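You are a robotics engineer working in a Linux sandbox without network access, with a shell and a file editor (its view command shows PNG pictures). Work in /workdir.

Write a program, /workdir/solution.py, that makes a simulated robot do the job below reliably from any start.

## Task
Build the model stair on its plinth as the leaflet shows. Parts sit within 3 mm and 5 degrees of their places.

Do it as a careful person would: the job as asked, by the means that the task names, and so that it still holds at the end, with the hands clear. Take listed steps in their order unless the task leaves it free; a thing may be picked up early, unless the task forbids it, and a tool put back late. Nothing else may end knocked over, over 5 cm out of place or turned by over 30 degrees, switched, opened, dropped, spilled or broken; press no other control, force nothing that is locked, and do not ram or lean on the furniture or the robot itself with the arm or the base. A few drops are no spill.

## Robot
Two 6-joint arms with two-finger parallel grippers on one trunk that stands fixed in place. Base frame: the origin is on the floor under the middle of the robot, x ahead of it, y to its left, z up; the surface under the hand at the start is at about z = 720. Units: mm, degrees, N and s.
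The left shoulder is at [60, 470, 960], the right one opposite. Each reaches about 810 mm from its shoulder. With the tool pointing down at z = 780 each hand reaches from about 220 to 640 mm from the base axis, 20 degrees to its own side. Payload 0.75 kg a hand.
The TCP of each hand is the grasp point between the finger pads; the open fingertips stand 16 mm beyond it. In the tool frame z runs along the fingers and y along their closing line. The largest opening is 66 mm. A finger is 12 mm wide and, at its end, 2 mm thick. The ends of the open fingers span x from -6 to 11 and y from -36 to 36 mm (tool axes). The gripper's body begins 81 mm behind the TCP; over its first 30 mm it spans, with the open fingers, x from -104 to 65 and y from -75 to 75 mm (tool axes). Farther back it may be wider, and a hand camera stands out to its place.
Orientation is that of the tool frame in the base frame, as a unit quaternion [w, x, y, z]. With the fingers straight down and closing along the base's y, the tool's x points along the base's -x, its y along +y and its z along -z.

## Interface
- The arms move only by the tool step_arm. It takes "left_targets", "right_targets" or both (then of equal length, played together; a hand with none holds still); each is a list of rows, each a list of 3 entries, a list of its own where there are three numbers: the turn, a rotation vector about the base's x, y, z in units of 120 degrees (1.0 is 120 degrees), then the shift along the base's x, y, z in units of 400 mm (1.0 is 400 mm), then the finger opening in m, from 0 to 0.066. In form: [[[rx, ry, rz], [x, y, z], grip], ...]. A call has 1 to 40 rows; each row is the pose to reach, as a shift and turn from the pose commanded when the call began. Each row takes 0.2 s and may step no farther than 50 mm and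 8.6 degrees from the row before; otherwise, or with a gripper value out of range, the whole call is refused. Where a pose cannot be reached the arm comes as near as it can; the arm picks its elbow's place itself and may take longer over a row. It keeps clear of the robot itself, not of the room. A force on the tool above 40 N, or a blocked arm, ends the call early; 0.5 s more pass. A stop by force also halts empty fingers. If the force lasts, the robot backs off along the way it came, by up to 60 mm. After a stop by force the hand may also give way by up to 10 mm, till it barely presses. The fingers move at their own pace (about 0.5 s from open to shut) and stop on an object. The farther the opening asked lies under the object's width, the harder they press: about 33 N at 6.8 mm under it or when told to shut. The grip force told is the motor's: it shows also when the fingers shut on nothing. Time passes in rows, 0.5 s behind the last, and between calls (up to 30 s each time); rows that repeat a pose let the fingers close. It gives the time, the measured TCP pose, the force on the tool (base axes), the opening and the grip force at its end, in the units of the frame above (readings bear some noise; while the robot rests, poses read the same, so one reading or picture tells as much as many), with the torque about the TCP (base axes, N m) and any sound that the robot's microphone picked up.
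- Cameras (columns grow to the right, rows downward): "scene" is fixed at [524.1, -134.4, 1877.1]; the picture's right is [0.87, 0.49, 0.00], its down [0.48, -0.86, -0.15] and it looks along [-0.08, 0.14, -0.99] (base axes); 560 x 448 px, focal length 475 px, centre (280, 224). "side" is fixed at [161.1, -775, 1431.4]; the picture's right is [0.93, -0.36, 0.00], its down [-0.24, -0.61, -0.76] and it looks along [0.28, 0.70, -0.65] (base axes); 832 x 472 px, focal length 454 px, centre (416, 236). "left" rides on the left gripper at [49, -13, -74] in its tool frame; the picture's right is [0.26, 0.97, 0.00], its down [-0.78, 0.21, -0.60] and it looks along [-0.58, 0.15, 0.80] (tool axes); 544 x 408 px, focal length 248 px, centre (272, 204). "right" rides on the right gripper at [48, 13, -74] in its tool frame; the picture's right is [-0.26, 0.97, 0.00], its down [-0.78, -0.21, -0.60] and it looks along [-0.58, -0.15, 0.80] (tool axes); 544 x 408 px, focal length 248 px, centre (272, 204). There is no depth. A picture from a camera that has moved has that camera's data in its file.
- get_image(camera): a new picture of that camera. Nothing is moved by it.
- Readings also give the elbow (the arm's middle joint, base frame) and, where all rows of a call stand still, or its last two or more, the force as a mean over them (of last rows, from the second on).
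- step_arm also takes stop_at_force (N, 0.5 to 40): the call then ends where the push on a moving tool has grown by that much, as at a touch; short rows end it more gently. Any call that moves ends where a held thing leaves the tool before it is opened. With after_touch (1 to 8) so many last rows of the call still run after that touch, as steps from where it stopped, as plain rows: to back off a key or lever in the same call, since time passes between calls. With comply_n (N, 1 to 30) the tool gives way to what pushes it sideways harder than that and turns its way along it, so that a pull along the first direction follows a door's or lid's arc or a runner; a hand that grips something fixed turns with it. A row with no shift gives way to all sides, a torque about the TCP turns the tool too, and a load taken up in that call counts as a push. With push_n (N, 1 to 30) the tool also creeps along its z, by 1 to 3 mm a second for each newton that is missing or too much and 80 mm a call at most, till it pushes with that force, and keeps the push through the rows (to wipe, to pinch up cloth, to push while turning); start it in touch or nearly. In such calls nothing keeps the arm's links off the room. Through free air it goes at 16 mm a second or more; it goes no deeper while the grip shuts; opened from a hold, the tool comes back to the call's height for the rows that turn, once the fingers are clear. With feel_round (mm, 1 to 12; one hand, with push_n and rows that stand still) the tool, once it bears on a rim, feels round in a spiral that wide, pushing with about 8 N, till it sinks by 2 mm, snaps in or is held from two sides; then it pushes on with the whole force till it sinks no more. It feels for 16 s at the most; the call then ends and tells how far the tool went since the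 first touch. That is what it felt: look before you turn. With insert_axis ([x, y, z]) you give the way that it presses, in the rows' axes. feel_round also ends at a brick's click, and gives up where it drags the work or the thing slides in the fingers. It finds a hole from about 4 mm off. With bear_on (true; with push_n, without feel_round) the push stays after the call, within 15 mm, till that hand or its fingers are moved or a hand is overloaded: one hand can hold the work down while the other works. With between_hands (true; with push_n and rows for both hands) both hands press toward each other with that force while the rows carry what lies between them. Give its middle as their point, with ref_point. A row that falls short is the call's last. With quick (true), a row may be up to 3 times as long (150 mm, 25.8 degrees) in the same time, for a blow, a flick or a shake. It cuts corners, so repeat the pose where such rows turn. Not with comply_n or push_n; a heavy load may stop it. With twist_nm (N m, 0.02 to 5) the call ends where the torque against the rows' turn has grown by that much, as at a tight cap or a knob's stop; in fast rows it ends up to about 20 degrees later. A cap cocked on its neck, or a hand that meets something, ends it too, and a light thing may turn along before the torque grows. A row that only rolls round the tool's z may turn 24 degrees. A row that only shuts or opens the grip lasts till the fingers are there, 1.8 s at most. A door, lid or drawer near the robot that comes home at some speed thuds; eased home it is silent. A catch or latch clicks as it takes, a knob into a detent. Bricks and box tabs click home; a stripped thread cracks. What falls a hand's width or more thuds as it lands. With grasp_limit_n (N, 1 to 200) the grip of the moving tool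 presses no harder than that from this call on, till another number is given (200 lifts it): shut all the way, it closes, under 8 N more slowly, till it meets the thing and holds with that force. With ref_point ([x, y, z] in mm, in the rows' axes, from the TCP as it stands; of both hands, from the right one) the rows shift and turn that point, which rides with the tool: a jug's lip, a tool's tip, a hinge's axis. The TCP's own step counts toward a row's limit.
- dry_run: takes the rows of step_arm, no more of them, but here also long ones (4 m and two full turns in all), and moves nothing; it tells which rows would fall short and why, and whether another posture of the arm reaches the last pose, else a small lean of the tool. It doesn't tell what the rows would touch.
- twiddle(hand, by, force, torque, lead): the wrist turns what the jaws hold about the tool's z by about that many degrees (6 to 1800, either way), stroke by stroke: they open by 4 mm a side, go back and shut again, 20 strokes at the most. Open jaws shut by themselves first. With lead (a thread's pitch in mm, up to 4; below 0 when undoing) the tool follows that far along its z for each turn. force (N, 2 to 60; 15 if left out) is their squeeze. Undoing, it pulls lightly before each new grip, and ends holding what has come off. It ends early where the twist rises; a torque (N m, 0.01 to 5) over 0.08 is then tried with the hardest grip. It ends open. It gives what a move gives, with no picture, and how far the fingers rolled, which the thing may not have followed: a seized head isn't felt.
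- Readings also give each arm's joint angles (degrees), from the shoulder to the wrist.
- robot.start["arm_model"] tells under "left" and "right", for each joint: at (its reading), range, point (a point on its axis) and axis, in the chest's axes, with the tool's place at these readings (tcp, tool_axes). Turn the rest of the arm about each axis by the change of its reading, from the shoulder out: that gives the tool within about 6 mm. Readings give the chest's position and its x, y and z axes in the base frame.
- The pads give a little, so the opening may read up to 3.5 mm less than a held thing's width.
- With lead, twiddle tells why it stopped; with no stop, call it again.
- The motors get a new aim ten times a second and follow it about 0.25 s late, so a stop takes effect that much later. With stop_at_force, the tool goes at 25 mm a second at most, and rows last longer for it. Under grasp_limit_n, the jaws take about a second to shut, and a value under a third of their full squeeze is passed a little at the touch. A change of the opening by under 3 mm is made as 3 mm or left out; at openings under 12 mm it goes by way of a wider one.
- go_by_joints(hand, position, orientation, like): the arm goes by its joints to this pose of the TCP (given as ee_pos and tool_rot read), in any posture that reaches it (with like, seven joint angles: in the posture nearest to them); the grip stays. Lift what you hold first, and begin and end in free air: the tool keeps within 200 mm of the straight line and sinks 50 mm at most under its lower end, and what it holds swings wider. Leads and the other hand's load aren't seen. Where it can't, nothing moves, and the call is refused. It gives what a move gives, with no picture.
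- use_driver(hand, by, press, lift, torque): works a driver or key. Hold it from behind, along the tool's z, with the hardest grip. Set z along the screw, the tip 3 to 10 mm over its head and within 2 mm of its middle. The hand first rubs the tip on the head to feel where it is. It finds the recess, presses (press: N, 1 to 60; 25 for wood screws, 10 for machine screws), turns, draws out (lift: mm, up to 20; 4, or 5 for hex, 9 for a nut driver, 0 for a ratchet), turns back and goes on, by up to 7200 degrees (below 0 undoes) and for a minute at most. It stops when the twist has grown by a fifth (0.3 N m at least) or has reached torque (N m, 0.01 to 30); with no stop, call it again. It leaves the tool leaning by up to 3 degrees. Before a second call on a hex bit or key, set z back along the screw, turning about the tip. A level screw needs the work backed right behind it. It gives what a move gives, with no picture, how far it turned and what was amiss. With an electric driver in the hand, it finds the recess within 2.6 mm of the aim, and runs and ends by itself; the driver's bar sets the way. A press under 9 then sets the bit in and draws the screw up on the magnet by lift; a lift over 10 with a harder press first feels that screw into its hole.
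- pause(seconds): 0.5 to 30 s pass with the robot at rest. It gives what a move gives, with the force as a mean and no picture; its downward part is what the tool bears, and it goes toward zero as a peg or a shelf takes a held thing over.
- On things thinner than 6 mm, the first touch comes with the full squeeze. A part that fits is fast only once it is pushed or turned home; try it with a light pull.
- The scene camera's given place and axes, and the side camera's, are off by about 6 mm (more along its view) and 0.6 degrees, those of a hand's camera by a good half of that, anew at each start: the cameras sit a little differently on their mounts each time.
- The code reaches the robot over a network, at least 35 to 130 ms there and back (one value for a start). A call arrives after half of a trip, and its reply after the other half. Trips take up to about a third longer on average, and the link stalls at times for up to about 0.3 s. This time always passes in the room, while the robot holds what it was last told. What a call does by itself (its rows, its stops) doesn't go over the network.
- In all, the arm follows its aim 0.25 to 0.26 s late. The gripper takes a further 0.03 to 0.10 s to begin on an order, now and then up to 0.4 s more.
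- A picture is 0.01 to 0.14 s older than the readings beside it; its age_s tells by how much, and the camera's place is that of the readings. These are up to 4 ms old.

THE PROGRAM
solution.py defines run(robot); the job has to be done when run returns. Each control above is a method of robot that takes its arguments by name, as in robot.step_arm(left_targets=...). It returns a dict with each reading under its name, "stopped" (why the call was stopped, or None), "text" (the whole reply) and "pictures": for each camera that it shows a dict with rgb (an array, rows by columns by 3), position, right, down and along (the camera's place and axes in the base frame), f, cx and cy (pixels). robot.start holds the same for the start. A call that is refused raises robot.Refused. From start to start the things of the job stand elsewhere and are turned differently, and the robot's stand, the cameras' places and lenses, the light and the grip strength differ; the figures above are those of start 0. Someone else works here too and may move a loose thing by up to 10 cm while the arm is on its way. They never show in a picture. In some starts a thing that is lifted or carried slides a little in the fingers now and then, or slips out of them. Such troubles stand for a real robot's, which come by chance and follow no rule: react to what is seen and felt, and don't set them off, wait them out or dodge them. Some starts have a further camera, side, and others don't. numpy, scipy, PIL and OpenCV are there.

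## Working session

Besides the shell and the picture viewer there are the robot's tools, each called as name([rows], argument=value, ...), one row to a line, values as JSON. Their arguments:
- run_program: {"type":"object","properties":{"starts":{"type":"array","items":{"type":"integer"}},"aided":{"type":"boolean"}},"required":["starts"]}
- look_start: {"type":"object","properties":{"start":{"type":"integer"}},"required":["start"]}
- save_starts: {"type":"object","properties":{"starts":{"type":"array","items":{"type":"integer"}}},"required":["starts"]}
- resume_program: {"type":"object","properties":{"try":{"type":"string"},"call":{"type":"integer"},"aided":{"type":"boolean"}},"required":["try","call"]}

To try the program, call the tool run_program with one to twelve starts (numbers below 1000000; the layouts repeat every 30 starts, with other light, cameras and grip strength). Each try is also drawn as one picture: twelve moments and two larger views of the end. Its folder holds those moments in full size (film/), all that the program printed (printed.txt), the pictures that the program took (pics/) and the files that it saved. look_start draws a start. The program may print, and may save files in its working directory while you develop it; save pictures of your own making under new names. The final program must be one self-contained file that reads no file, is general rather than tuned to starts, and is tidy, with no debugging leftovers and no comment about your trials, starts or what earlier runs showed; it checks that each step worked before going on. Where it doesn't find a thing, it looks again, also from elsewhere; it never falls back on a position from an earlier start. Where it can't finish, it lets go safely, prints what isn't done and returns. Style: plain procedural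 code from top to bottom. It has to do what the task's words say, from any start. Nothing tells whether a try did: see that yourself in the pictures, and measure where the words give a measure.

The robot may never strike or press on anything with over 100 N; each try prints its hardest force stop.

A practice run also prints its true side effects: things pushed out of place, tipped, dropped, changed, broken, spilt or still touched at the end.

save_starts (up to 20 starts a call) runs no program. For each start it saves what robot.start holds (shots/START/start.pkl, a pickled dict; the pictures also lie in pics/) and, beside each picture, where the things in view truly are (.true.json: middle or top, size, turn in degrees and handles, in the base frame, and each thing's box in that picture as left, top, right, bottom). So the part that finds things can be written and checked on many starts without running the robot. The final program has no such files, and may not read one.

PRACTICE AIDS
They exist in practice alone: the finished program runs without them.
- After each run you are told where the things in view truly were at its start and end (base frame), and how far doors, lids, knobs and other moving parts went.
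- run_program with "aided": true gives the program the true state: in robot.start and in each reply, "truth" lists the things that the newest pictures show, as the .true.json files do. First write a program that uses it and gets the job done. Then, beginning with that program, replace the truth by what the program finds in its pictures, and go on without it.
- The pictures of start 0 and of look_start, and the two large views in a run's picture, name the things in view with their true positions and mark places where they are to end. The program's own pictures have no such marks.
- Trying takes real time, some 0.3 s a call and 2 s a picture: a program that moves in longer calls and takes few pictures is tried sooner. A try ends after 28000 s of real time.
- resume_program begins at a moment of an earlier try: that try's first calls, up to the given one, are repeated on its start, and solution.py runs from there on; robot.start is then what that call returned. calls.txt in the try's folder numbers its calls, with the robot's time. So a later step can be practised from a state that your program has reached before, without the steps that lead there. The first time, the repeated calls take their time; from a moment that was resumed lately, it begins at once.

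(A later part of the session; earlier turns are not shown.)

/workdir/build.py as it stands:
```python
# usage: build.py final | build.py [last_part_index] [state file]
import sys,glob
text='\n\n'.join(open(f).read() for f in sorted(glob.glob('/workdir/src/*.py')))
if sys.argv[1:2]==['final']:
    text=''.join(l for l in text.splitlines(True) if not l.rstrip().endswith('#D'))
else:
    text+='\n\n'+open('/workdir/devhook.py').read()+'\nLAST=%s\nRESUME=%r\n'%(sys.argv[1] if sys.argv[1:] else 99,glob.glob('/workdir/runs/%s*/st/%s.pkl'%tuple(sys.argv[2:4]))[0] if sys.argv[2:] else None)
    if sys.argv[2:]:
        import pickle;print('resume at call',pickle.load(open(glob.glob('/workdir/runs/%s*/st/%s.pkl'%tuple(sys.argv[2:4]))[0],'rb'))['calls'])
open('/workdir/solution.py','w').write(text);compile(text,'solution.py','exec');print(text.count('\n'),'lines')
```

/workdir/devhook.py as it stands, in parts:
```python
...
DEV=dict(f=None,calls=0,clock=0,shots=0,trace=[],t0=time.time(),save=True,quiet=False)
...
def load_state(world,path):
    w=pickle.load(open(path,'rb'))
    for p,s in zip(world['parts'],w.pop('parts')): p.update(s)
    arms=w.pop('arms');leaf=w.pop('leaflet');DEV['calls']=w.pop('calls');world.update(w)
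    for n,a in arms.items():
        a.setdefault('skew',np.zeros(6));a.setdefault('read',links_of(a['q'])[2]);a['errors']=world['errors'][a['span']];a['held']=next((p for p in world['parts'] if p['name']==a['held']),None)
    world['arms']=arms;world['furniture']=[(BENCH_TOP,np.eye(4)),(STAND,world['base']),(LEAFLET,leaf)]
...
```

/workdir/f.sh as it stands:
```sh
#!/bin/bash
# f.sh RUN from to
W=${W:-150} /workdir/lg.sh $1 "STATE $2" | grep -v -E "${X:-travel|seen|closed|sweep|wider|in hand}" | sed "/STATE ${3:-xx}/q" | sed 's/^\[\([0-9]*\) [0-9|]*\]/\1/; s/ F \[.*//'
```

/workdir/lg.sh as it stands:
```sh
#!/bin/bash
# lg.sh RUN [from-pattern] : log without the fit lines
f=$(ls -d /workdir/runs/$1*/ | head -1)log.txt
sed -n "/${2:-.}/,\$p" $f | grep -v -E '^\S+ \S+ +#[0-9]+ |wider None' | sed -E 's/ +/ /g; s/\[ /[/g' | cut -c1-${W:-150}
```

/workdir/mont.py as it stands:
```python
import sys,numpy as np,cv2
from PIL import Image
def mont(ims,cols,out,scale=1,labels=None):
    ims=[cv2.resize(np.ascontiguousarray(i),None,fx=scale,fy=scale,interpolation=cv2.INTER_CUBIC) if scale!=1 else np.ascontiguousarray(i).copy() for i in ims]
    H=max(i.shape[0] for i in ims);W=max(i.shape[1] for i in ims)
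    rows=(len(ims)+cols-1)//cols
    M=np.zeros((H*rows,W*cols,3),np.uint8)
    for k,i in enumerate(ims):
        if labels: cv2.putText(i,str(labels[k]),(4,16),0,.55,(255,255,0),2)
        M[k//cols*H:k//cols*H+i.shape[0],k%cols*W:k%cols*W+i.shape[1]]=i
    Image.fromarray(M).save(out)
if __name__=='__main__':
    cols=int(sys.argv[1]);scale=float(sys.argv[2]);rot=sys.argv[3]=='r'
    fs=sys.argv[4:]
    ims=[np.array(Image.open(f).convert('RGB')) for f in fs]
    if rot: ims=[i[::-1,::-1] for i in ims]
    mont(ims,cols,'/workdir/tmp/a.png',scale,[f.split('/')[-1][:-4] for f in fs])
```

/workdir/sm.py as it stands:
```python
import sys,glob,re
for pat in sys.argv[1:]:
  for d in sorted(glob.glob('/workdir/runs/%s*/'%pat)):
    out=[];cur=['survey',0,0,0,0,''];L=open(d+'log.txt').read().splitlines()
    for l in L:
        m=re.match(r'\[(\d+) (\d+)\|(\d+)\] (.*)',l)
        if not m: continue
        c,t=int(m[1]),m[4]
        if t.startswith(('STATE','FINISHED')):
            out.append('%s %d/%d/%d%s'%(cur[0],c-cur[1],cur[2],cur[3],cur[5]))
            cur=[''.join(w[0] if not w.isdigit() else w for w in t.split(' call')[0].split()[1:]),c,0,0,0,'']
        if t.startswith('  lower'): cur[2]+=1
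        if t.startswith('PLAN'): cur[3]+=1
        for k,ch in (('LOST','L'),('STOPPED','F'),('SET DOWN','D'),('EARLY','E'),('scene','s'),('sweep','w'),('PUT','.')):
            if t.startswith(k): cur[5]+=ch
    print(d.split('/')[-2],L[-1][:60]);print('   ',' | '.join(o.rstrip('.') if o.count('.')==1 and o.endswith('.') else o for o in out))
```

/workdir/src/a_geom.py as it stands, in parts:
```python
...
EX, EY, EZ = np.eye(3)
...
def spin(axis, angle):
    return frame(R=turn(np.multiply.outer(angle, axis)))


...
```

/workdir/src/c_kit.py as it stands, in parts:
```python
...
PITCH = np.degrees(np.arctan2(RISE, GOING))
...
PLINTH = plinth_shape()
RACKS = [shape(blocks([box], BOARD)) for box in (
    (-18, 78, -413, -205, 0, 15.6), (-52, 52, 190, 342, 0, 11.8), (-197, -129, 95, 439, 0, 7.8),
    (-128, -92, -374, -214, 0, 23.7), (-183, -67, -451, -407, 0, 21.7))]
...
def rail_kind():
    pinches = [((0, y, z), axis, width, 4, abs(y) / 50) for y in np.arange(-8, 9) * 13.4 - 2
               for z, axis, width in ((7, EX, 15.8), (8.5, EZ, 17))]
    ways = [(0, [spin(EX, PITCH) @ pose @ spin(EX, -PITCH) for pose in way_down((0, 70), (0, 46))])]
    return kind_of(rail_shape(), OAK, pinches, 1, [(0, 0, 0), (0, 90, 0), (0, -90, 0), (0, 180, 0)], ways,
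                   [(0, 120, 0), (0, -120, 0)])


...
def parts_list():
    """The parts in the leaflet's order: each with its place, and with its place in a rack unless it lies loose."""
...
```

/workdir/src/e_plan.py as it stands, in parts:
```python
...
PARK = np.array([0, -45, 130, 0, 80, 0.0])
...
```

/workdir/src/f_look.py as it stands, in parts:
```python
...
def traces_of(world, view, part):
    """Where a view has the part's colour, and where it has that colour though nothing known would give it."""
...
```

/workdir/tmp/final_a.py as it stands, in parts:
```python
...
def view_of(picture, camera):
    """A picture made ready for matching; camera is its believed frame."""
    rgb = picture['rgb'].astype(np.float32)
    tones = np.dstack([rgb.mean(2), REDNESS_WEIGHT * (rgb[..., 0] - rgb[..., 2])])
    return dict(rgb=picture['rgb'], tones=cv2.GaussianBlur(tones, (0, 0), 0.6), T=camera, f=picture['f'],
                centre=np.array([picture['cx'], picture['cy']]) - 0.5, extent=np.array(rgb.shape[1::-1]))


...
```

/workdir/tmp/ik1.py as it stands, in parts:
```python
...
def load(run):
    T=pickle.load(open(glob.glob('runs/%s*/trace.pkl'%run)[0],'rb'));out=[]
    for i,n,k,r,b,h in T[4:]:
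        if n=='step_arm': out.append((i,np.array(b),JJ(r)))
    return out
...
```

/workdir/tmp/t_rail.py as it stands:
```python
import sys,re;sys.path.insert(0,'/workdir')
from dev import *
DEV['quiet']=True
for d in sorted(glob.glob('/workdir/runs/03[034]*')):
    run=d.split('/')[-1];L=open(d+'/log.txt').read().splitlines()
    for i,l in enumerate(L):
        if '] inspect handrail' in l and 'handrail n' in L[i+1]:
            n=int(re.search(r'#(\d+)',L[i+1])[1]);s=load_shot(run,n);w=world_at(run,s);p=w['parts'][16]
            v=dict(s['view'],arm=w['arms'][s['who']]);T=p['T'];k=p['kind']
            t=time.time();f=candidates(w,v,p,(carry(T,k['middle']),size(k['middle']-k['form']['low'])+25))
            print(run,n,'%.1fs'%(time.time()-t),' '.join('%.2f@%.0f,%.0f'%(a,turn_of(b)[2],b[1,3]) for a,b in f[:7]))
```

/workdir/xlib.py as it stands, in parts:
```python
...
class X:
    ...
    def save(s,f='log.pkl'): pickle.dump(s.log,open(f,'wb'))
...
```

View /workdir/tmp/a.png

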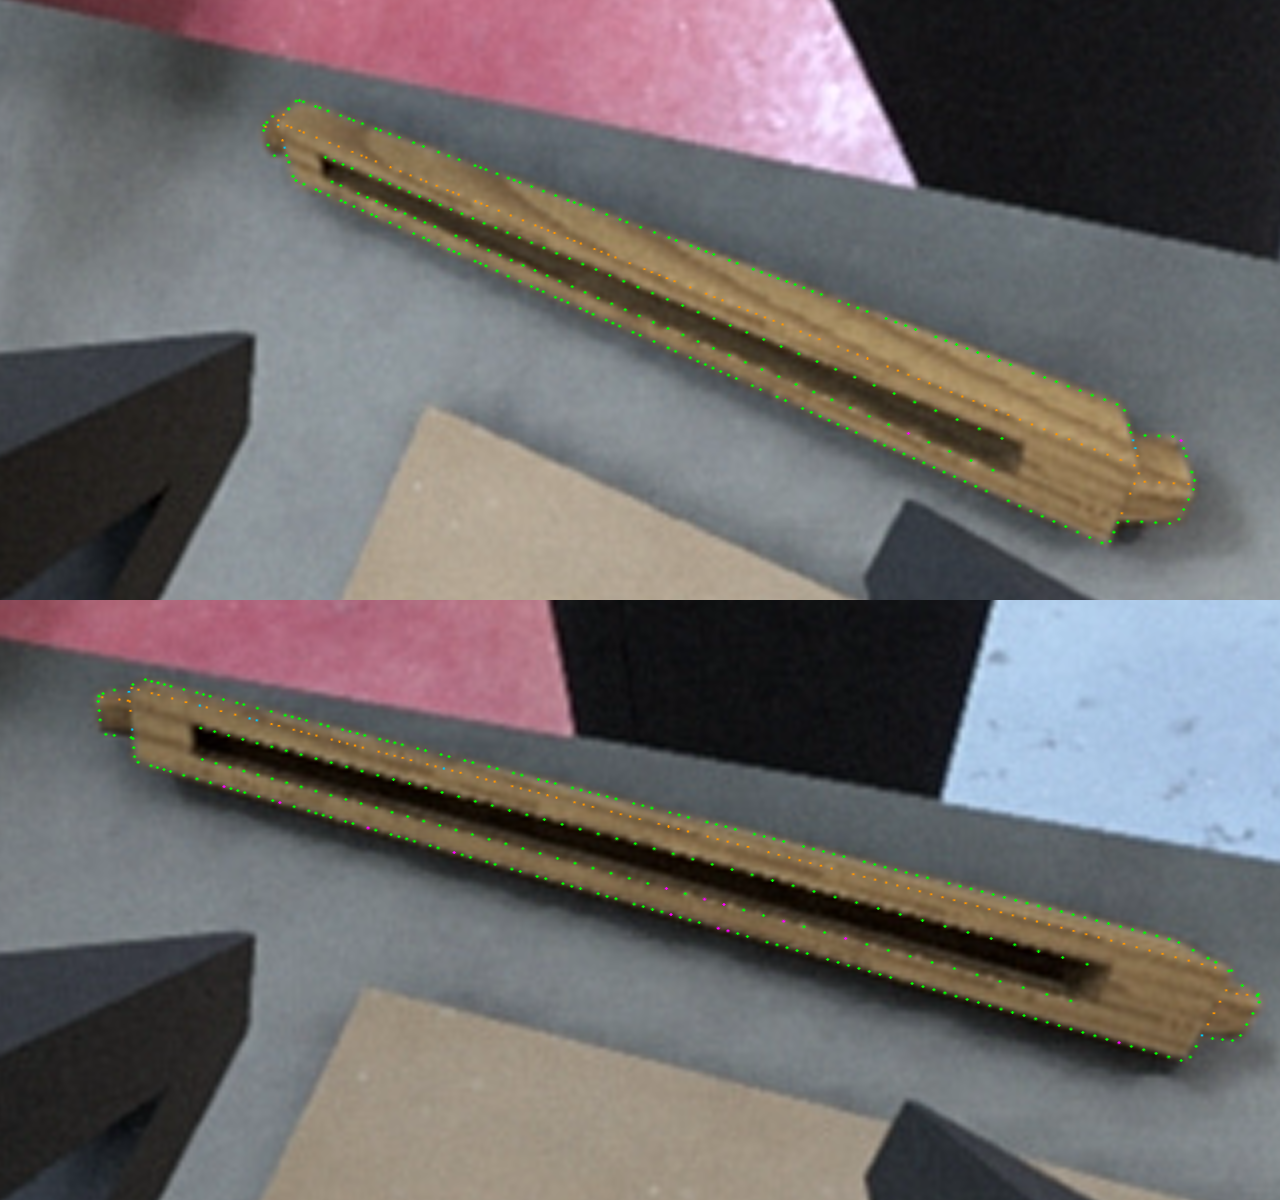

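```bash
cd /workdir && python3 - <<'E'
def sub(f,a,b,n=1):
    s=open(f).read();assert s.count(a)>=1,(f,a);open(f,'w').write(s.replace(a,b,n))
C='src/c_kit.py'
sub(C,'''    ways = [(0, [spin(EX, PITCH)''','''    pinches += [((0, y, 2.5), EX, 15.8, 2, 4) for y in (-30, 0, 30)]
    ways = [(0, [spin(EX, PITCH)''')
sub(C,'''[(0, 0, 0), (0, 90, 0), (0, -90, 0), (0, 180, 0)], ways,''','''[(0, roll, 0) for roll in (0, 90, -90, 131, -131, 180)], ways,''')
E
OMP_NUM_THREADS=1 python3 tmp/t_rail.py | cut -c1-100; python3 build.py
```

```text
030_start8 529 3.3s 0.64@-1,-37 0.63@-2,-37 0.49@-2,-37 0.34@179,-49 0.29@178,-47 0.16@-1,-114
033_start1 588 3.3s 0.66@-3,-33 0.65@-3,-33 0.56@177,-44 0.43@-3,-30 0.39@177,-41 0.35@-3,-45
033_start6 527 3.3s 0.63@-2,-57 0.45@178,-68 0.44@178,-68 0.44@178,-68 0.34@-2,-57 0.29@-2,-44
034_start0 653 3.2s 0.71@17,-62 0.71@17,-62 0.38@-163,-75 0.27@-165,-77 0.24@16,-55 0.22@15,-73
034_start11 583 3.0s 0.60@-176,59 0.43@4,71 0.43@4,71 0.32@4,71 0.24@-176,43 0.17@-176,71
034_start14 665 2.9s 0.72@-8,-51 0.32@172,-64 0.30@173,-64 0.27@173,-62 0.26@173,-51 0.20@-8,-62
034_start14 669 3.0s 0.28@7,-58 0.24@-173,-71 0.17@-173,-57 0.13@7,-150 0.10@-173,-83 0.09@7,-93
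034_start4 495 3.0s 0.73@-0,-60 0.72@0,-60 0.36@180,-72 0.35@180,-72 0.33@180,-71 0.23@-178,-23
034_start5 552 3.1s 0.62@-2,-83 0.62@-2,-83 0.32@178,-95 0.30@178,-94 0.28@178,-95 0.18@-1,-66
034_start5 803 3.0s 0.19@-4,131 0.19@176,120 0.17@176,120 0.14@176,120 0.14@-4,123 0.12@-4,141
034_start5 807 2.8s 0.46@-4,132 0.45@-4,132 0.40@176,120 0.32@176,120 0.25@-4,142 0.12@-4,58
034_start7 714 3.0s 0.59@152,-98 0.59@152,-98 0.32@-28,-85 0.29@-28,-85 0.22@152,-88 0.22@-28,-92
1861 lines
```

run_program(starts=[2,3,8,9,10,12])

```text
start 2: the program ran to its end; ended at 1754 s after 916 calls; force stops 0; side effects: none; picture: runs/035_start2/film.png
truly, at the start (base frame, mm): plain string middle [465.0, -360.0, 790.0], turned -90.0 degrees; bored string middle [525.0, -360.0, 790.0], turned -90.0 degrees; riser middle [465.0, 272.0, 739.0], turned -90.0 degrees; tread middle [316.0, 328.0, 732.0], turned -90.0 degrees; spindle middle [355.0, -285.0, 786.0], turned -90.0 degrees; riser middle [465.0, 234.0, 739.0], turned -90.0 degrees; tread middle [311.0, 250.0, 732.0], turned -92.0 degrees; spindle middle [355.0, -325.0, 786.0], turned -90.0 degrees; riser middle [465.0, 196.0, 739.0], turned -90.0 degrees; tread middle [302.0, 174.0, 732.0], turned -90.0 degrees; spindle middle [355.0, -365.0, 786.0], turned -90.0 degrees; riser middle [465.0, 158.0, 739.0], turned -90.0 degrees; tread middle [302.0, 96.0, 732.0], turned -85.0 degrees; spindle middle [355.0, -405.0, 786.0], turned -90.0 degrees; handrail middle [353.0, -115.0, 728.0], turned -95.0 degrees; short newel post middle [307.0, -480.0, 804.0], turned -90.0 degrees
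truly, at the end (base frame, mm): plain string middle [423.0, -51.0, 797.0], turned -90.0 degrees; bored string middle [507.0, -51.0, 796.0], turned -90.0 degrees; riser middle [465.0, -100.0, 839.0], turned 90.0 degrees; tread middle [465.0, -114.0, 858.0], turned -90.0 degrees; spindle middle [507.0, 18.0, 814.0], turned -11.0 degrees; riser middle [465.0, -57.0, 809.0], turned -90.0 degrees; tread middle [465.0, -26.0, 798.0], turned -90.0 degrees; spindle middle [507.0, -26.0, 844.0], turned 71.0 degrees; riser middle [465.0, -13.0, 779.0], turned -90.0 degrees; tread middle [465.0, -70.0, 828.0], turned -90.0 degrees; spindle middle [507.0, -70.0, 874.0], turned 54.0 degrees; riser middle [465.0, 31.0, 749.0], turned -90.0 degrees; tread middle [465.0, 18.0, 768.0], turned -90.0 degrees; spindle middle [507.0, -114.0, 904.0], turned -167.0 degrees; handrail middle [507.0, -49.0, 923.0], turned -90.0 degrees; short newel post middle [507.0, 58.0, 804.0], turned -90.0 degrees
The stair is built.

start 3: the program ran to its end; ended at 2337 s after 1229 calls; force stops 4, the hardest at 46 N; side effects: none; picture: runs/035_start3/film.png
truly, at the start (base frame, mm): plain string middle [615.0, -310.0, 790.0], turned -90.0 degrees; bored string middle [675.0, -310.0, 790.0], turned -90.0 degrees; riser middle [615.0, 322.0, 739.0], turned -90.0 degrees; tread middle [454.0, 394.0, 732.0], turned -85.0 degrees; spindle middle [505.0, -235.0, 786.0], turned -90.0 degrees; riser middle [615.0, 284.0, 739.0], turned -90.0 degrees; tread middle [448.0, 302.0, 732.0], turned -86.0 degrees; spindle middle [505.0, -275.0, 786.0], turned -90.0 degrees; riser middle [615.0, 246.0, 739.0], turned -90.0 degrees; tread middle [439.0, 216.0, 732.0], turned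 -93.0 degrees; spindle middle [505.0, -315.0, 786.0], turned -90.0 degrees; riser middle [615.0, 208.0, 739.0], turned -90.0 degrees; tread middle [467.0, 137.0, 732.0], turned -90.0 degrees; spindle middle [505.0, -355.0, 786.0], turned -90.0 degrees; handrail middle [528.0, -53.0, 728.0], turned -89.0 degrees; short newel post middle [457.0, -430.0, 804.0], turned -90.0 degrees
truly, at the end (base frame, mm): plain string middle [573.0, -1.0, 797.0], turned -90.0 degrees; bored string middle [657.0, -1.0, 796.0], turned -90.0 degrees; riser middle [615.0, -50.0, 839.0], turned 90.0 degrees; tread middle [615.0, -64.0, 858.0], turned -91.0 degrees; spindle middle [657.0, 68.0, 814.0], turned 151.0 degrees; riser middle [615.0, -6.0, 809.0], turned 90.0 degrees; tread middle [615.0, -21.0, 828.0], turned -90.0 degrees; spindle middle [657.0, 24.0, 844.0], turned 107.0 degrees; riser middle [615.0, 37.0, 779.0], turned -90.0 degrees; tread middle [616.0, 67.0, 768.0], turned -90.0 degrees; spindle middle [657.0, -20.0, 874.0], turned -11.0 degrees; riser middle [615.0, 81.0, 749.0], turned -90.0 degrees; tread middle [615.0, 23.0, 798.0], turned -90.0 degrees; spindle middle [657.0, -64.0, 904.0], turned -87.0 degrees; handrail middle [528.0, -53.0, 728.0], turned -89.0 degrees; short newel post middle [657.0, 108.0, 804.0], turned 90.0 degrees
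Not done: handrail, lower cap, upper cap

start 8: the program ran to its end; ended at 2078 s after 1169 calls; force stops 1, the hardest at 40 N; side effects: none; picture: runs/035_start8/film.png
truly, at the start (base frame, mm): plain string middle [565.0, -310.0, 790.0], turned -90.0 degrees; bored string middle [625.0, -310.0, 790.0], turned -90.0 degrees; riser middle [565.0, 322.0, 739.0], turned -90.0 degrees; tread middle [392.0, 393.0, 732.0], turned -84.0 degrees; spindle middle [455.0, -235.0, 786.0], turned -90.0 degrees; riser middle [565.0, 284.0, 739.0], turned -90.0 degrees; tread middle [406.0, 296.0, 732.0], turned -91.0 degrees; spindle middle [455.0, -275.0, 786.0], turned -90.0 degrees; riser middle [565.0, 246.0, 739.0], turned -90.0 degrees; tread middle [413.0, 216.0, 732.0], turned -84.0 degrees; spindle middle [455.0, -315.0, 786.0], turned -90.0 degrees; riser middle [565.0, 208.0, 739.0], turned -90.0 degrees; tread middle [402.0, 140.0, 732.0], turned -90.0 degrees; spindle middle [455.0, -355.0, 786.0], turned -90.0 degrees; handrail middle [460.0, -43.0, 728.0], turned -92.0 degrees; short newel post middle [407.0, -430.0, 804.0], turned -90.0 degrees
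truly, at the end (base frame, mm): plain string middle [523.0, -1.0, 796.0], turned -90.0 degrees; riser middle [565.0, -50.0, 839.0], turned 90.0 degrees; tread middle [566.0, -64.0, 858.0], turned -91.0 degrees; spindle middle [607.0, 68.0, 814.0], turned 10.0 degrees; riser middle [565.0, -7.0, 809.0], turned -90.0 degrees; tread middle [565.0, 24.0, 798.0], turned -90.0 degrees; spindle middle [607.0, 24.0, 844.0], turned -12.0 degrees; riser middle [565.0, 37.0, 779.0], turned -90.0 degrees; tread middle [565.0, -20.0, 828.0], turned -89.0 degrees; spindle middle [607.0, -20.0, 874.0], turned -11.0 degrees; riser middle [565.0, 81.0, 749.0], turned -90.0 degrees; tread middle [565.0, 68.0, 768.0], turned -90.0 degrees; spindle middle [607.0, -64.0, 904.0], turned -84.0 degrees; handrail middle [607.0, 1.0, 923.0], turned -90.0 degrees; short newel post middle [607.0, 108.0, 804.0], turned -90.0 degrees; newel cap middle [607.0, -106.0, 1029.0], turned -179.0 degrees
The stair is built.

start 9: the program ran to its end; ended at 2014 s after 1082 calls; force stops 0; side effects: none; picture: runs/035_start9/film.png
truly, at the start (base frame, mm): plain string middle [515.0, -260.0, 790.0], turned -90.0 degrees; bored string middle [575.0, -260.0, 790.0], turned -90.0 degrees; riser middle [515.0, 372.0, 739.0], turned -90.0 degrees; tread middle [352.0, 442.0, 732.0], turned -90.0 degrees; spindle middle [405.0, -185.0, 786.0], turned -90.0 degrees; riser middle [515.0, 334.0, 739.0], turned -90.0 degrees; tread middle [361.0, 352.0, 732.0], turned -86.0 degrees; spindle middle [405.0, -225.0, 786.0], turned -90.0 degrees; riser middle [515.0, 296.0, 739.0], turned -90.0 degrees; tread middle [340.0, 270.0, 732.0], turned -89.0 degrees; spindle middle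 [405.0, -265.0, 786.0], turned -90.0 degrees; riser middle [515.0, 258.0, 739.0], turned -90.0 degrees; tread middle [352.0, 190.0, 732.0], turned -90.0 degrees; spindle middle [405.0, -305.0, 786.0], turned -90.0 degrees; handrail middle [411.0, -28.0, 728.0], turned 82.0 degrees; short newel post middle [357.0, -380.0, 804.0], turned -90.0 degrees
truly, at the end (base frame, mm): plain string middle [473.0, 49.0, 796.0], turned -90.0 degrees; bored string middle [557.0, 49.0, 796.0], turned -90.0 degrees; riser middle [515.0, -1.0, 839.0], turned -90.0 degrees; tread middle [515.0, -15.0, 858.0], turned -91.0 degrees; spindle middle [557.0, 117.0, 814.0], turned -53.0 degrees; riser middle [515.0, 43.0, 809.0], turned -90.0 degrees; tread middle [515.0, 73.0, 798.0], turned -90.0 degrees; spindle middle [557.0, 73.0, 844.0], turned -12.0 degrees; riser middle [515.0, 87.0, 779.0], turned 90.0 degrees; tread middle [515.0, 117.0, 768.0], turned -90.0 degrees; spindle middle [557.0, 29.0, 874.0], turned -11.0 degrees; riser middle [515.0, 131.0, 749.0], turned -90.0 degrees; tread middle [515.0, 29.0, 828.0], turned -91.0 degrees; spindle middle [556.0, -15.0, 904.0], turned -129.0 degrees; handrail middle [557.0, 51.0, 923.0], turned -90.0 degrees; short newel post middle [557.0, 158.0, 804.0], turned -90.0 degrees
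The stair is built.

start 10: the program ran to its end; ended at 1984 s after 980 calls; force stops 0; side effects: none; picture: runs/035_start10/film.png
truly, at the start (base frame, mm): plain string middle [565.0, -360.0, 790.0], turned -90.0 degrees; bored string middle [625.0, -360.0, 790.0], turned -90.0 degrees; riser middle [565.0, 272.0, 739.0], turned -90.0 degrees; tread middle [388.0, 333.0, 732.0], turned -90.0 degrees; spindle middle [455.0, -285.0, 786.0], turned -90.0 degrees; riser middle [565.0, 234.0, 739.0], turned -90.0 degrees; tread middle [404.0, 259.0, 732.0], turned -95.0 degrees; spindle middle [455.0, -325.0, 786.0], turned -90.0 degrees; riser middle [565.0, 196.0, 739.0], turned -90.0 degrees; tread middle [395.0, 180.0, 732.0], turned -87.0 degrees; spindle middle [455.0, -365.0, 786.0], turned -90.0 degrees; riser middle [565.0, 158.0, 739.0], turned -90.0 degrees; tread middle [393.0, 95.0, 732.0], turned -90.0 degrees; spindle middle [455.0, -405.0, 786.0], turned -90.0 degrees; handrail middle [512.0, -361.0, 728.0], turned 88.0 degrees; short newel post middle [407.0, -480.0, 804.0], turned -90.0 degrees
truly, at the end (base frame, mm): plain string middle [523.0, -51.0, 797.0], turned -90.0 degrees; bored string middle [607.0, -51.0, 796.0], turned -90.0 degrees; riser middle [565.0, -101.0, 839.0], turned 90.0 degrees; tread middle [565.0, -115.0, 858.0], turned -91.0 degrees; spindle middle [607.0, 17.0, 814.0], turned -70.0 degrees; riser middle [565.0, -57.0, 809.0], turned 90.0 degrees; tread middle [566.0, -27.0, 798.0], turned -90.0 degrees; spindle middle [607.0, -27.0, 844.0], turned -11.0 degrees; riser middle [565.0, -13.0, 779.0], turned 90.0 degrees; tread middle [566.0, -71.0, 828.0], turned -91.0 degrees;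 spindle middle [607.0, -71.0, 874.0], turned -89.0 degrees; riser middle [565.0, 31.0, 749.0], turned -91.0 degrees; tread middle [565.0, 17.0, 768.0], turned -91.0 degrees; spindle middle [607.0, -115.0, 904.0], turned -30.0 degrees; handrail middle [607.0, -50.0, 923.0], turned -90.0 degrees; short newel post middle [607.0, 58.0, 804.0], turned -91.0 degrees
Not done: upper cap

start 12: the program ran to its end; ended at 2755 s after 1052 calls; force stops 0; side effects: none; picture: runs/035_start12/film.png
truly, at the start (base frame, mm): plain string middle [565.0, -310.0, 790.0], turned -90.0 degrees; bored string middle [625.0, -310.0, 790.0], turned -90.0 degrees; riser middle [565.0, 322.0, 739.0], turned -90.0 degrees; tread middle [417.0, 396.0, 732.0], turned -91.0 degrees; spindle middle [455.0, -235.0, 786.0], turned -90.0 degrees; riser middle [565.0, 284.0, 739.0], turned -90.0 degrees; tread middle [404.0, 308.0, 732.0], turned -92.0 degrees; spindle middle [455.0, -275.0, 786.0], turned -90.0 degrees; riser middle [565.0, 246.0, 739.0], turned -90.0 degrees; tread middle [407.0, 214.0, 732.0], turned -94.0 degrees; spindle middle [455.0, -315.0, 786.0], turned -90.0 degrees; riser middle [565.0, 208.0, 739.0], turned -90.0 degrees; tread middle [402.0, 140.0, 732.0], turned -90.0 degrees; spindle middle [455.0, -355.0, 786.0], turned -90.0 degrees; handrail middle [435.0, -64.0, 728.0], turned -87.0 degrees; short newel post middle [407.0, -430.0, 804.0], turned -90.0 degrees
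truly, at the end (base frame, mm): plain string middle [523.0, -1.0, 796.0], turned -90.0 degrees; bored string middle [607.0, -1.0, 796.0], turned -90.0 degrees; riser middle [566.0, -51.0, 839.0], turned 90.0 degrees; tread middle [565.0, -64.0, 858.0], turned -90.0 degrees; spindle middle [607.0, 67.0, 814.0], turned 51.0 degrees; riser middle [565.0, -7.0, 809.0], turned -90.0 degrees; tread middle [566.0, 23.0, 798.0], turned -90.0 degrees; spindle middle [607.0, 23.0, 844.0], turned -11.0 degrees; riser middle [565.0, 37.0, 779.0], turned -90.0 degrees; tread middle [565.0, -21.0, 828.0], turned -90.0 degrees; spindle middle [607.0, -20.0, 874.0], turned -11.0 degrees; riser middle [565.0, 81.0, 749.0], turned -90.0 degrees; tread middle [565.0, 67.0, 768.0], turned -90.0 degrees; spindle middle [607.0, -65.0, 904.0], turned -90.0 degrees; handrail middle [445.0, 31.0, 780.0], turned 179.0 degrees; short newel post middle [607.0, 108.0, 804.0], turned 91.0 degrees
Not done: handrail, lower cap, upper cap
```

```bash
cd /workdir; python3 sm.py 035; grep -h -E "STOPPED|LOST|SET DOWN|EARLY" runs/035_start{3,8,10,12}/log.txt | cut -c1-220
```

```text
035_start10 [980 1984|1189] FINISHED ['upper cap']
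    survey 27/0/0 | ps 33/2/2 | bs 33/2/2 | r1 86/14/2 | r2 58/5/3 | r3 62/4/3 | r4 58/4/3 | t1 37/3/2 | t2 40/3/2 | t3 55/3/3s | t4 56/4/3 | sp 58/5/3 | tp 35/3/2 | s1 36/3/2 | s2 33/3/2 | s3 34/3/2 | s4 38/4/2 | h 80/6/4 | lc 66/2/3swwww | uc 55/0/3swwwwwwwwwswwwwww
035_start12 [1052 2755|1940] FINISHED ['handrail', 'lower cap', 'upper c
    survey 25/0/0 | ps 34/3/2 | bs 61/1/4 | r1 41/4/2 | r2 95/8/5 | r3 40/4/2 | r4 56/4/3 | t1 41/4/2 | t2 40/4/2 | t3 38/3/2 | t4 72/8/3 | sp 52/3/3 | tp 57/8/2 | s1 56/3/3 | s2 34/3/2 | s3 36/4/2 | s4 36/3/2 | h 238/15/5Dswwwwwwwwwwswwwwwwwwww
035_start2 [916 1754|1115] FINISHED []
    survey 27/0/0 | ps 32/2/3 | bs 34/3/2 | r1 43/5/2 | r2 40/4/2 | r3 46/6/2 | r4 59/5/3 | t1 106/16/3s | t2 55/3/3s | t3 58/4/3s | t4 72/8/3 | sp 35/3/3 | tp 34/3/2 | s1 39/4/2 | s2 36/3/2 | s3 35/3/2 | s4 45/5/2 | h 50/7/2 | lc 34/1/2s | uc 36/1/2s
035_start3 [1229 2337|1376] FINISHED ['handrail', 'lower cap', 'upper c
    survey 57/0/0EEEFEF | ps 48/4/2 | bs 74/4/4 | r1 73/12/2 | r2 76/5/4 | r3 133/22/3 | r4 115/17/3 | t1 41/3/2 | t2 45/3/2 | t3 99/4/5LFs | t4 88/9/3 | sp 63/5/3 | tp 79/4/4 | s1 55/3/3 | s2 60/4/3 | s3 39/3/2 | s4 43/5/2 | h 41/0/5FF
035_start8 [1169 2078|1303] FINISHED []
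    survey 26/0/0 | ps 49/6/2 | bs 75/4/4 | r1 39/4/2 | r2 40/5/2 | r3 62/10/2 | r4 59/4/3 | t1 34/2/2 | t2 36/2/2 | t3 39/3/2 | t4 96/12/3 | sp 49/2/3 | tp 209/40/4 | s1 55/3/3 | s2 34/3/2 | s3 35/3/2 | s4 39/4/2 | h 119/18/4F | lc 33/1/2 | uc 41/1/2..
035_start9 [1082 2014|1289] FINISHED []
    survey 25/0/0 | ps 35/3/2 | bs 52/3/3 | r1 38/4/2 | r2 38/4/2 | r3 40/4/2 | r4 43/5/2 | t1 72/4/4 | t2 87/5/4 | t3 62/4/3 | t4 202/30/5 | sp 47/2/3 | tp 35/3/2 | s1 38/3/2 | s2 38/4/2 | s3 34/3/2 | s4 39/3/2 | h 73/7/3.. | lc 38/1/2sw | uc 46/1/2swww
[29 102|61] EARLY handrail 0 inf left at [   0. -108.    7.] dir [0. 1. 0.] cl [1. 0. 0.]
[31 108|69] EARLY handrail 1.5 inf left at [   0. -108.    7.] dir [0. 1. 0.] cl [1. 0. 0.]
[33 119|76] EARLY handrail 3 15.74 left at [  0. 105.   6.] dir [ 0.  -0.6 -0.8] cl [-1.  0. -0.]
[43 146|86] STOPPED left stopped in row 5 (left hand): the force on the tool passed its limit at 40 N (the readings are from after the stop); the commanded pose is now the measured one [-6.6, 4.9, 5.2] 19.8
[48 161|95] EARLY handrail 3 15.51 left at [  0. 105.   6.] dir [ 0.  -0.6 -0.8] cl [-1.  0. -0.]
[55 182|102] STOPPED left stopped in row 5 (left hand): the force on the tool passed its limit at 40 N (the readings are from after the stop); the commanded pose is now the measured one [-5.4, 4.2, 4.1] 20.2
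[679 1268|751] LOST tread 3 0.0 [-127.08  126.48  115.65]
[679 1268|751] STOPPED left stopped in row 9 (left hand): the held thing left the tool; the commanded pose is now the measured one [0.8, 1.1, 0.3] 0.0
[1204 2259|1338] STOPPED left stopped in row 3 (left hand): the force on the tool passed its limit at 46 N (the readings are from after the stop); the commanded pose is now the measured one [3.2, 0.5, 2.2] 19.5
[1221 2305|1357] STOPPED left stopped in row 5 (left hand): the force on the tool passed its limit at 40 N (the readings are from after the stop); the commanded pose is now the measured one [11.7, -8.2, 3.0] 19.5
[1045 1835|1168] STOPPED left stopped in row 8 (left hand): the force on the tool passed its limit at 40 N (the readings are from after the stop); the commanded pose is now the measured one [4.4, -1.2, 0.0] 14.8
[912 1723|1065] SET DOWN handrail (array([-192.24,   28.57,  130.93]), array([55.68, 69.03, 77.91]))
```

```bash
cd /workdir && grep -E "survey" runs/035_start10/log.txt | cut -c1-200; X="travel|seen|closed|wider" ./f.sh 035_start10 "lower cap" | grep -v '#' | cut -c1-210
```

```text
[6 10|9] survey tread 1 [0.1  0.09 0.07 0.05] (array([-158.54,  350.47,   11.84]), array([ -0.02,  -0.01, -79.05]))
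[6 10|10] survey tread 2 [0.65 0.64 0.64 0.39] (array([-170.34,  230.91,   11.84]), array([-0.  , -0.04,  2.65]))
[6 10|10] survey tread 3 [0.66 0.65 0.44 0.39] (array([-172.18,  146.05,   11.87]), array([ 0.  , -0.01, -0.37]))
[6 10|12] survey tread 4 [0.65 0.64 0.64 0.42] (array([-176.89,  383.67,   11.73]), array([ 0.  , -0.04, -0.25]))
[6 10|15] survey handrail [0.51 0.46 0.45 0.3 ] (array([ -52.88, -316.31,   -0.09]), array([ -0.02,  -0.12, 177.73]))
[6 10|16] survey lower cap [0.03 0.03 0.03 0.03] (array([-160.36,  310.12,    7.76]), array([ -0.01,   0.01, -35.06]))
[6 10|16] survey upper cap [0.07 0.04 0.02 0.02] (array([-153.44,  299.63,    7.76]), array([  -0.01,   -0.  , -153.86]))
859 STATE lower cap call 859
862 scene lower cap [(np.float32(0.0), array([-2.91e+02, 8.60e+01, -1.00e+11])), (np.float32(0.0), array([-2.94e+02, 1.05e+02, -1.00e+11]))
865 sweep lower cap [-160. 0. 0.] [(np.float64(0.05), array([-117., -220., 19.])), (np.float64(0.02), array([-125., -198., 12.])), (np.floa
867 sweep lower cap [-160. 0. 0.] []
869 sweep lower cap [-50. 0. 0.] [(np.float64(0.06), array([-71., 54., 62.])), (np.float64(0.05), array([-60., 61., 63.])), (np.float64(0.0
871 sweep lower cap [-160. -210. 0.] [(np.float64(0.59), array([-162., -255., -0.])), (np.float64(0.58), array([-162., -256., -1.])), (np.
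873 inspect lower cap [0.56 0.54 0.54 0.53 0.51 0.37] [0.17 -0.08 3.35] [-161.15 -256.08 -0.8 ]
876 inspect lower cap [0.66 0.66 0.66 0.65 0.65 0.64] [-0.07 -0.19 4.49] [-161.96 -254.01 -0.77]
876 PLAN lower cap 0 0 9.6 right at [0. 0. 23.] dir [0. 0.5 -0.9] cl [1. -0. -0.] -> left at [-0. 8. 5.] dir [0. -0.8 -0.6] cl [-1. -0. -0
887 in hand 0.78 [0.25 0.12 0.64 -0.31 0.1 0.07] 17.3
887 PLAN lower cap 0.12 0 7.55 right at [-0. -0. 24.] dir [-0. 0.5 -0.9] cl [1. 0. -0.] -> left at [-0. 8. 5.] dir [0. -0.8 -0.6] cl [-1. 
903 in hand 0.65 [-2.18 0.38 6.9 -1.14 -1.77 1.03] 28.2
903 PLAN lower cap 0.25 0 0.02 left at [0. 12. 11.] dir [0. -0.8 -0.6] cl [-1. -0. 0.]
906 posts [1.92 1.98 2.07 1.68 1.72 1.69 1.68 1.73 1.83 1.63 1.86 1.83 1.63 1.88]
910 at 0.54 [-0.79 0.27 33.52 -0.21 0.26 -0.3 ]
913 at 0.58 [-2.83 0.24 15.68 -0.02 0.23 -0.18]
917 lower 0 1.71 0.61 h 4.24 off [-0.39 -0.8 4.18 -0.35 -0. -0.16]
920 lower 0 -2 0.61 h 0.58 off [0.92 -0.14 0.46 0.03 -0.66 -0.01]
925 PUT lower cap 0.58 [0.12 0.03 -0.16 0.08 -0.26 -0.16]
925 STATE upper cap call 925
928 scene upper cap [(np.float32(0.0), array([-2.95e+02, 1.06e+02, -1.00e+11])), (np.float32(0.0), array([-2.94e+02, 8.70e+01, -1.00e+11])
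930 sweep upper cap [-160. 0. 0.] []
932 sweep upper cap [-160. 0. 0.] []
934 sweep upper cap [-50. 0. 0.] [(np.float64(0.02), array([-52., 61., 68.])), (np.float64(0.01), array([-29., 76., 69.]))]
936 sweep upper cap [-160. -210. 0.] [(np.float64(0.12), array([135., -64., 16.])), (np.float64(0.09), array([124., -67., 17.])), (np.floa
940 sweep upper cap [-160. 210. 0.] [(np.float64(0.11), array([-114., -197., 31.])), (np.float64(0.08), array([-113., -201., 33.])), (np.f
943 sweep upper cap [60. 0. 0.] [(np.float64(0.05), array([-144., 141., 8.])), (np.float64(0.04), array([-144., 141., 8.])), (np.float64(0
945 sweep upper cap [-50. -210. 0.] [(np.float64(0.13), array([-162., -386., 14.])), (np.float64(0.1), array([-161., -386., 27.])), (np.fl
948 sweep upper cap [-50. 210. 0.] [(np.float64(0.06), array([19., 158., 24.])), (np.float64(0.05), array([-12., 148., 32.])), (np.float64
951 sweep upper cap [60. -210. 0.] [(np.float64(0.24), array([121., -62., -0.])), (np.float64(0.14), array([121., -72., 0.])), (np.float64
953 inspect upper cap [0.57 0.57 0.54 0.52 0.48 0.28] [-0.1 0.01 28.98] [121.5 -61.17 -0.91]
955 inspect upper cap [0.7 0.7 0.69 0.69 0.69 0.24] [0.11 -0.22 -61.44] [120.47 -62.57 -0.7 ]
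955 PLAN upper cap 0 3 inf None
956 inspect upper cap None None None
957 scene upper cap [(np.float32(0.0), array([-2.95e+02, 7.80e+01, -1.00e+11])), (np.float32(0.0), array([-2.96e+02, 9.10e+01, -1.00e+11])
959 sweep upper cap [-160. 0. 0.] []
961 sweep upper cap [-160. 0. 0.] []
963 sweep upper cap [-50. 0. 0.] []
965 sweep upper cap [-160. -210. 0.] [(np.float64(0.02), array([-162., -419., 22.])), (np.float64(0.02), array([-161., -416., 21.])), (np.
968 sweep upper cap [-160. 210. 0.] [(np.float64(0.07), array([-27., 280., 29.])), (np.float64(0.07), array([-28., 280., 30.])), (np.float
971 sweep upper cap [60. 0. 0.] [(np.float64(0.49), array([121., -63., -0.])), (np.float64(0.49), array([121., -63., -0.])), (np.float64(0
973 inspect upper cap [0.57 0.57 0.55 0.53 0.51 0.51] [-0.21 -0.04 117.42] [120.6 -61.97 -0.64]
975 inspect upper cap [0.71 0.71 0.7 0.69 0.68 0.21] [0.21 0.1 -150.47] [120.93 -63.24 -0.6 ]
975 PLAN upper cap 3 3 inf None
977 inspect upper cap [0.6 0.59 0.59 0.59 0.58 0.2 ] [0.09 -0.09 29.65] [120.95 -63.22 -0.37]
979 inspect upper cap [0.61 0.6 0.58 0.58 0.55 0.54] [0.05 -0.11 119.27] [121.3 -62.83 -0.55]
979 PLAN upper cap 6 3 inf None
980 FINISHED ['upper cap']
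```

View /workdir/runs/035_start10/film.png

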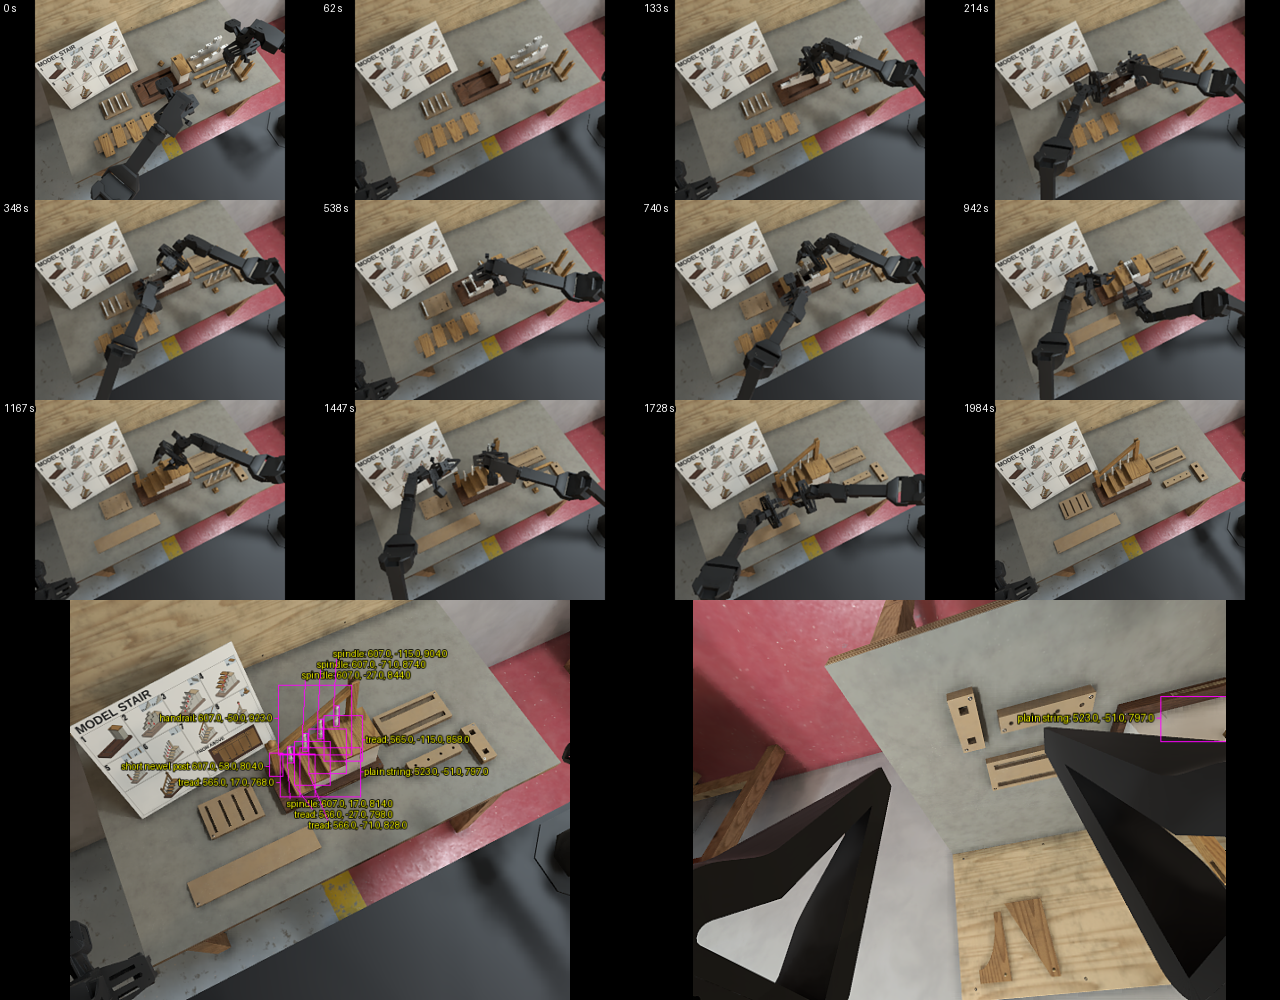

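```bash
cd /workdir && ls runs/035_start10 | head -20; ls runs/035_start10/pics | head; ls runs/035_start10/pics | wc -l; du -sh runs; df -h /workdir | tail -1; for r in runs/03[345]*; do echo $r $(grep -E "\] survey" $r/log.txt | sed -E 's/.*survey ([a-z0-9 ]+) \[([0-9.]*).*/\2/' | tr '\n' ' '); done; ls tmp/*.py | tr '\n' ' '
```

```text
calls.txt
dbg
film
film.png
log.txt
pics
printed.txt
solution.py
st
trace.pkl
000_left.json
000_left.png
000_right.json
000_right.png
000_scene.json
000_scene.png
000_side.json
000_side.png
006_scene.json
006_scene.png
788
4.9G	runs
/dev/vda        252G  6.8G   75G   9% /
runs/033_start1 0.65 0.62 0.6 0.57 0.58 0.46 0.35
runs/033_start6 0.67 0.62 0.64 0.6 0.56 0.44 0.45
runs/034_start0 0.53 0.56 0.5 0.49 0.43 0.47 0.37
runs/034_start11 0.63 0.6 0.6 0.52 0.59 0.4 0.49
runs/034_start14 0.59 0.58 0.58 0.57 0.56 0.49 0.47
runs/034_start4 0.64 0.64 0.55 0.6 0.53 0.44 0.5
runs/034_start5 0.51 0.57 0.54 0.51 0.5 0.48 0.43
runs/034_start7 0.58 0.56 0.62 0.63 0.63 0.46 0.47
runs/035_start10 0.1 0.65 0.66 0.65 0.51 0.03 0.07
runs/035_start12 0.61 0.36 0.63 0.54 0.58 0.56 0.54
runs/035_start2 0.58 0.1 0.14 0.15 0.68 0.05 0.05
runs/035_start3 0.56 0.59 0.54 0.51 0.37 0.46 0.38
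runs/035_start8 0.6 0.59 0.52 0.54 0.41 0.46 0.44
runs/035_start9 0.56 0.36 0.52 0.48 0.49 0. 0.
tmp/ba3.py tmp/bp.py tmp/crop.py tmp/e3.py tmp/e4.py tmp/e5.py tmp/e6.py tmp/e7.py tmp/e8.py tmp/e9.py tmp/exp1.py tmp/exp2.py tmp/exp3.py tmp/exp4.py tmp/exp5.py tmp/exp6.py tmp/exp7.py tmp/fg.py tmp/fg2.py tmp/final_a.py tmp/fine.py tmp/fitsag.py tmp/ik1.py tmp/ik2.py tmp/j1.py tmp/j2.py tmp/j3.py tmp/j4.py tmp/j5.py tmp/lag.py tmp/leaf.py tmp/mont2.py tmp/off.py tmp/per.py tmp/per2.py tmp/pl.py tmp/pl2.py tmp/r1.py tmp/surv.py tmp/t.py tmp/t2.py tmp/t3.py tmp/t4.py tmp/t_rail.py tmp/t_rail2.py tmp/t_rail3.py tmp/t_rail4.py tmp/t_rail5.py tmp/top.py tmp/tr.py tmp/tri.py tmp/unw.py 
```

```bash
cd /workdir && cat tmp/surv.py | head -40; ls runs/035_start10/pics | grep scene; cat runs/035_start10/pics/006_scene.json
```

```text
import sys;sys.path.insert(0,'/workdir')
from dev import *
from dev import _new_world
import json
DEV['quiet']=True
def truth(k):
    d={}
    for f in glob.glob(f'shots/{k}/pics/*.true.json'):
        for t in json.load(open(f))['things']: d[(t['name'],tuple(t['centre']))]=t
    return list(d.values())
class R:
    def __init__(s,st): s.start=st
    def get_image(s,camera): return s.start
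def world_of(k):
    s=pickle.load(open(f'shots/{k}/start.pkl','rb'))
    w=_new_world(R(s));ok=fit_bench(w);view=scene_view(w);fit_leaflet(w,view)
    out=[]
    for part in w['parts']:
        if part['T'] is None:
            found=candidates(w,view,part,count=3)
            part['T']=found[0][1] if found and found[0][0]>0.15 else None
            out.append('%s %.2f %s'%(part['name'][:7],found[0][0],carry(inverse(w['base']),found[0][1][:3,3]).round(0)) if found else part['name']+' none')
    for a in w['arms'].values(): a['q']=PARK.copy()
    return w,ok,out
if __name__=='__main__':
  for k in map(int,sys.argv[1:]):
    t=time.time();w,ok,out=world_of(k);print(k,ok,inverse(w['base'])[:3,3].round(),'%.0fs'%(time.time()-t),'; '.join(out))
    print('    ',[(t['name'],t['centre']) for t in truth(k) if t['name'] in('tread','handrail') or 'cap' in t['name']])
000_scene.json
000_scene.png
006_scene.json
006_scene.png
007_scene.json
007_scene.png
1017_scene.json
1017_scene.png
483_scene.json
483_scene.png
920_scene.json
920_scene.png
987_scene.json
987_scene.png
{"position": [103.8, 161.1, 1816.5], "right": [-0.4392, -0.8984, 0.0], "down": [-0.8335, 0.4075, -0.3731], "along": [0.3352, -0.1639, -0.9278], "f": 489.0, "cx": 280.0, "cy": 224.0, "age_s": 0.049}
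```

```bash
cd /workdir && cat > tmp/surv2.py <<'E'
import sys;sys.path.insert(0,'/workdir')
from dev import *
import json
DEV['quiet']=True
def scene_world(run):
    d=glob.glob('/workdir/runs/%s*/'%run)[0]
    w=dict(parts=parts_list(),fixed=[(f,np.eye(4)) for f in [PLINTH]+RACKS]);load_state(w,d+'st/plain_string.pkl')
    w['parts']=parts_list()
    for a in w['arms'].values(): a['q']=PARK.copy();a['held']=None
    f=sorted(glob.glob(d+'pics/0*_scene.png'))[2];j=json.load(open(f[:-3]+'json'))
    return w,view_of(dict(j,rgb=np.array(Image.open(f).convert('RGB'))),w['scene'])
if __name__=='__main__':
    ims=[]
    for run in sys.argv[1:]:
        w,v=scene_world(run);like,new,g=traces_of(w,v,w['parts'][6])
        ims.append(np.hstack([v['rgb'],np.dstack([like*255,new*255,new*255]).astype(np.uint8)]))
    Image.fromarray(np.vstack(ims)).save('tmp/a.png')
E
OMP_NUM_THREADS=1 python3 tmp/surv2.py 035_start10 035_start2 035_start9
```

```text
(no output)
```

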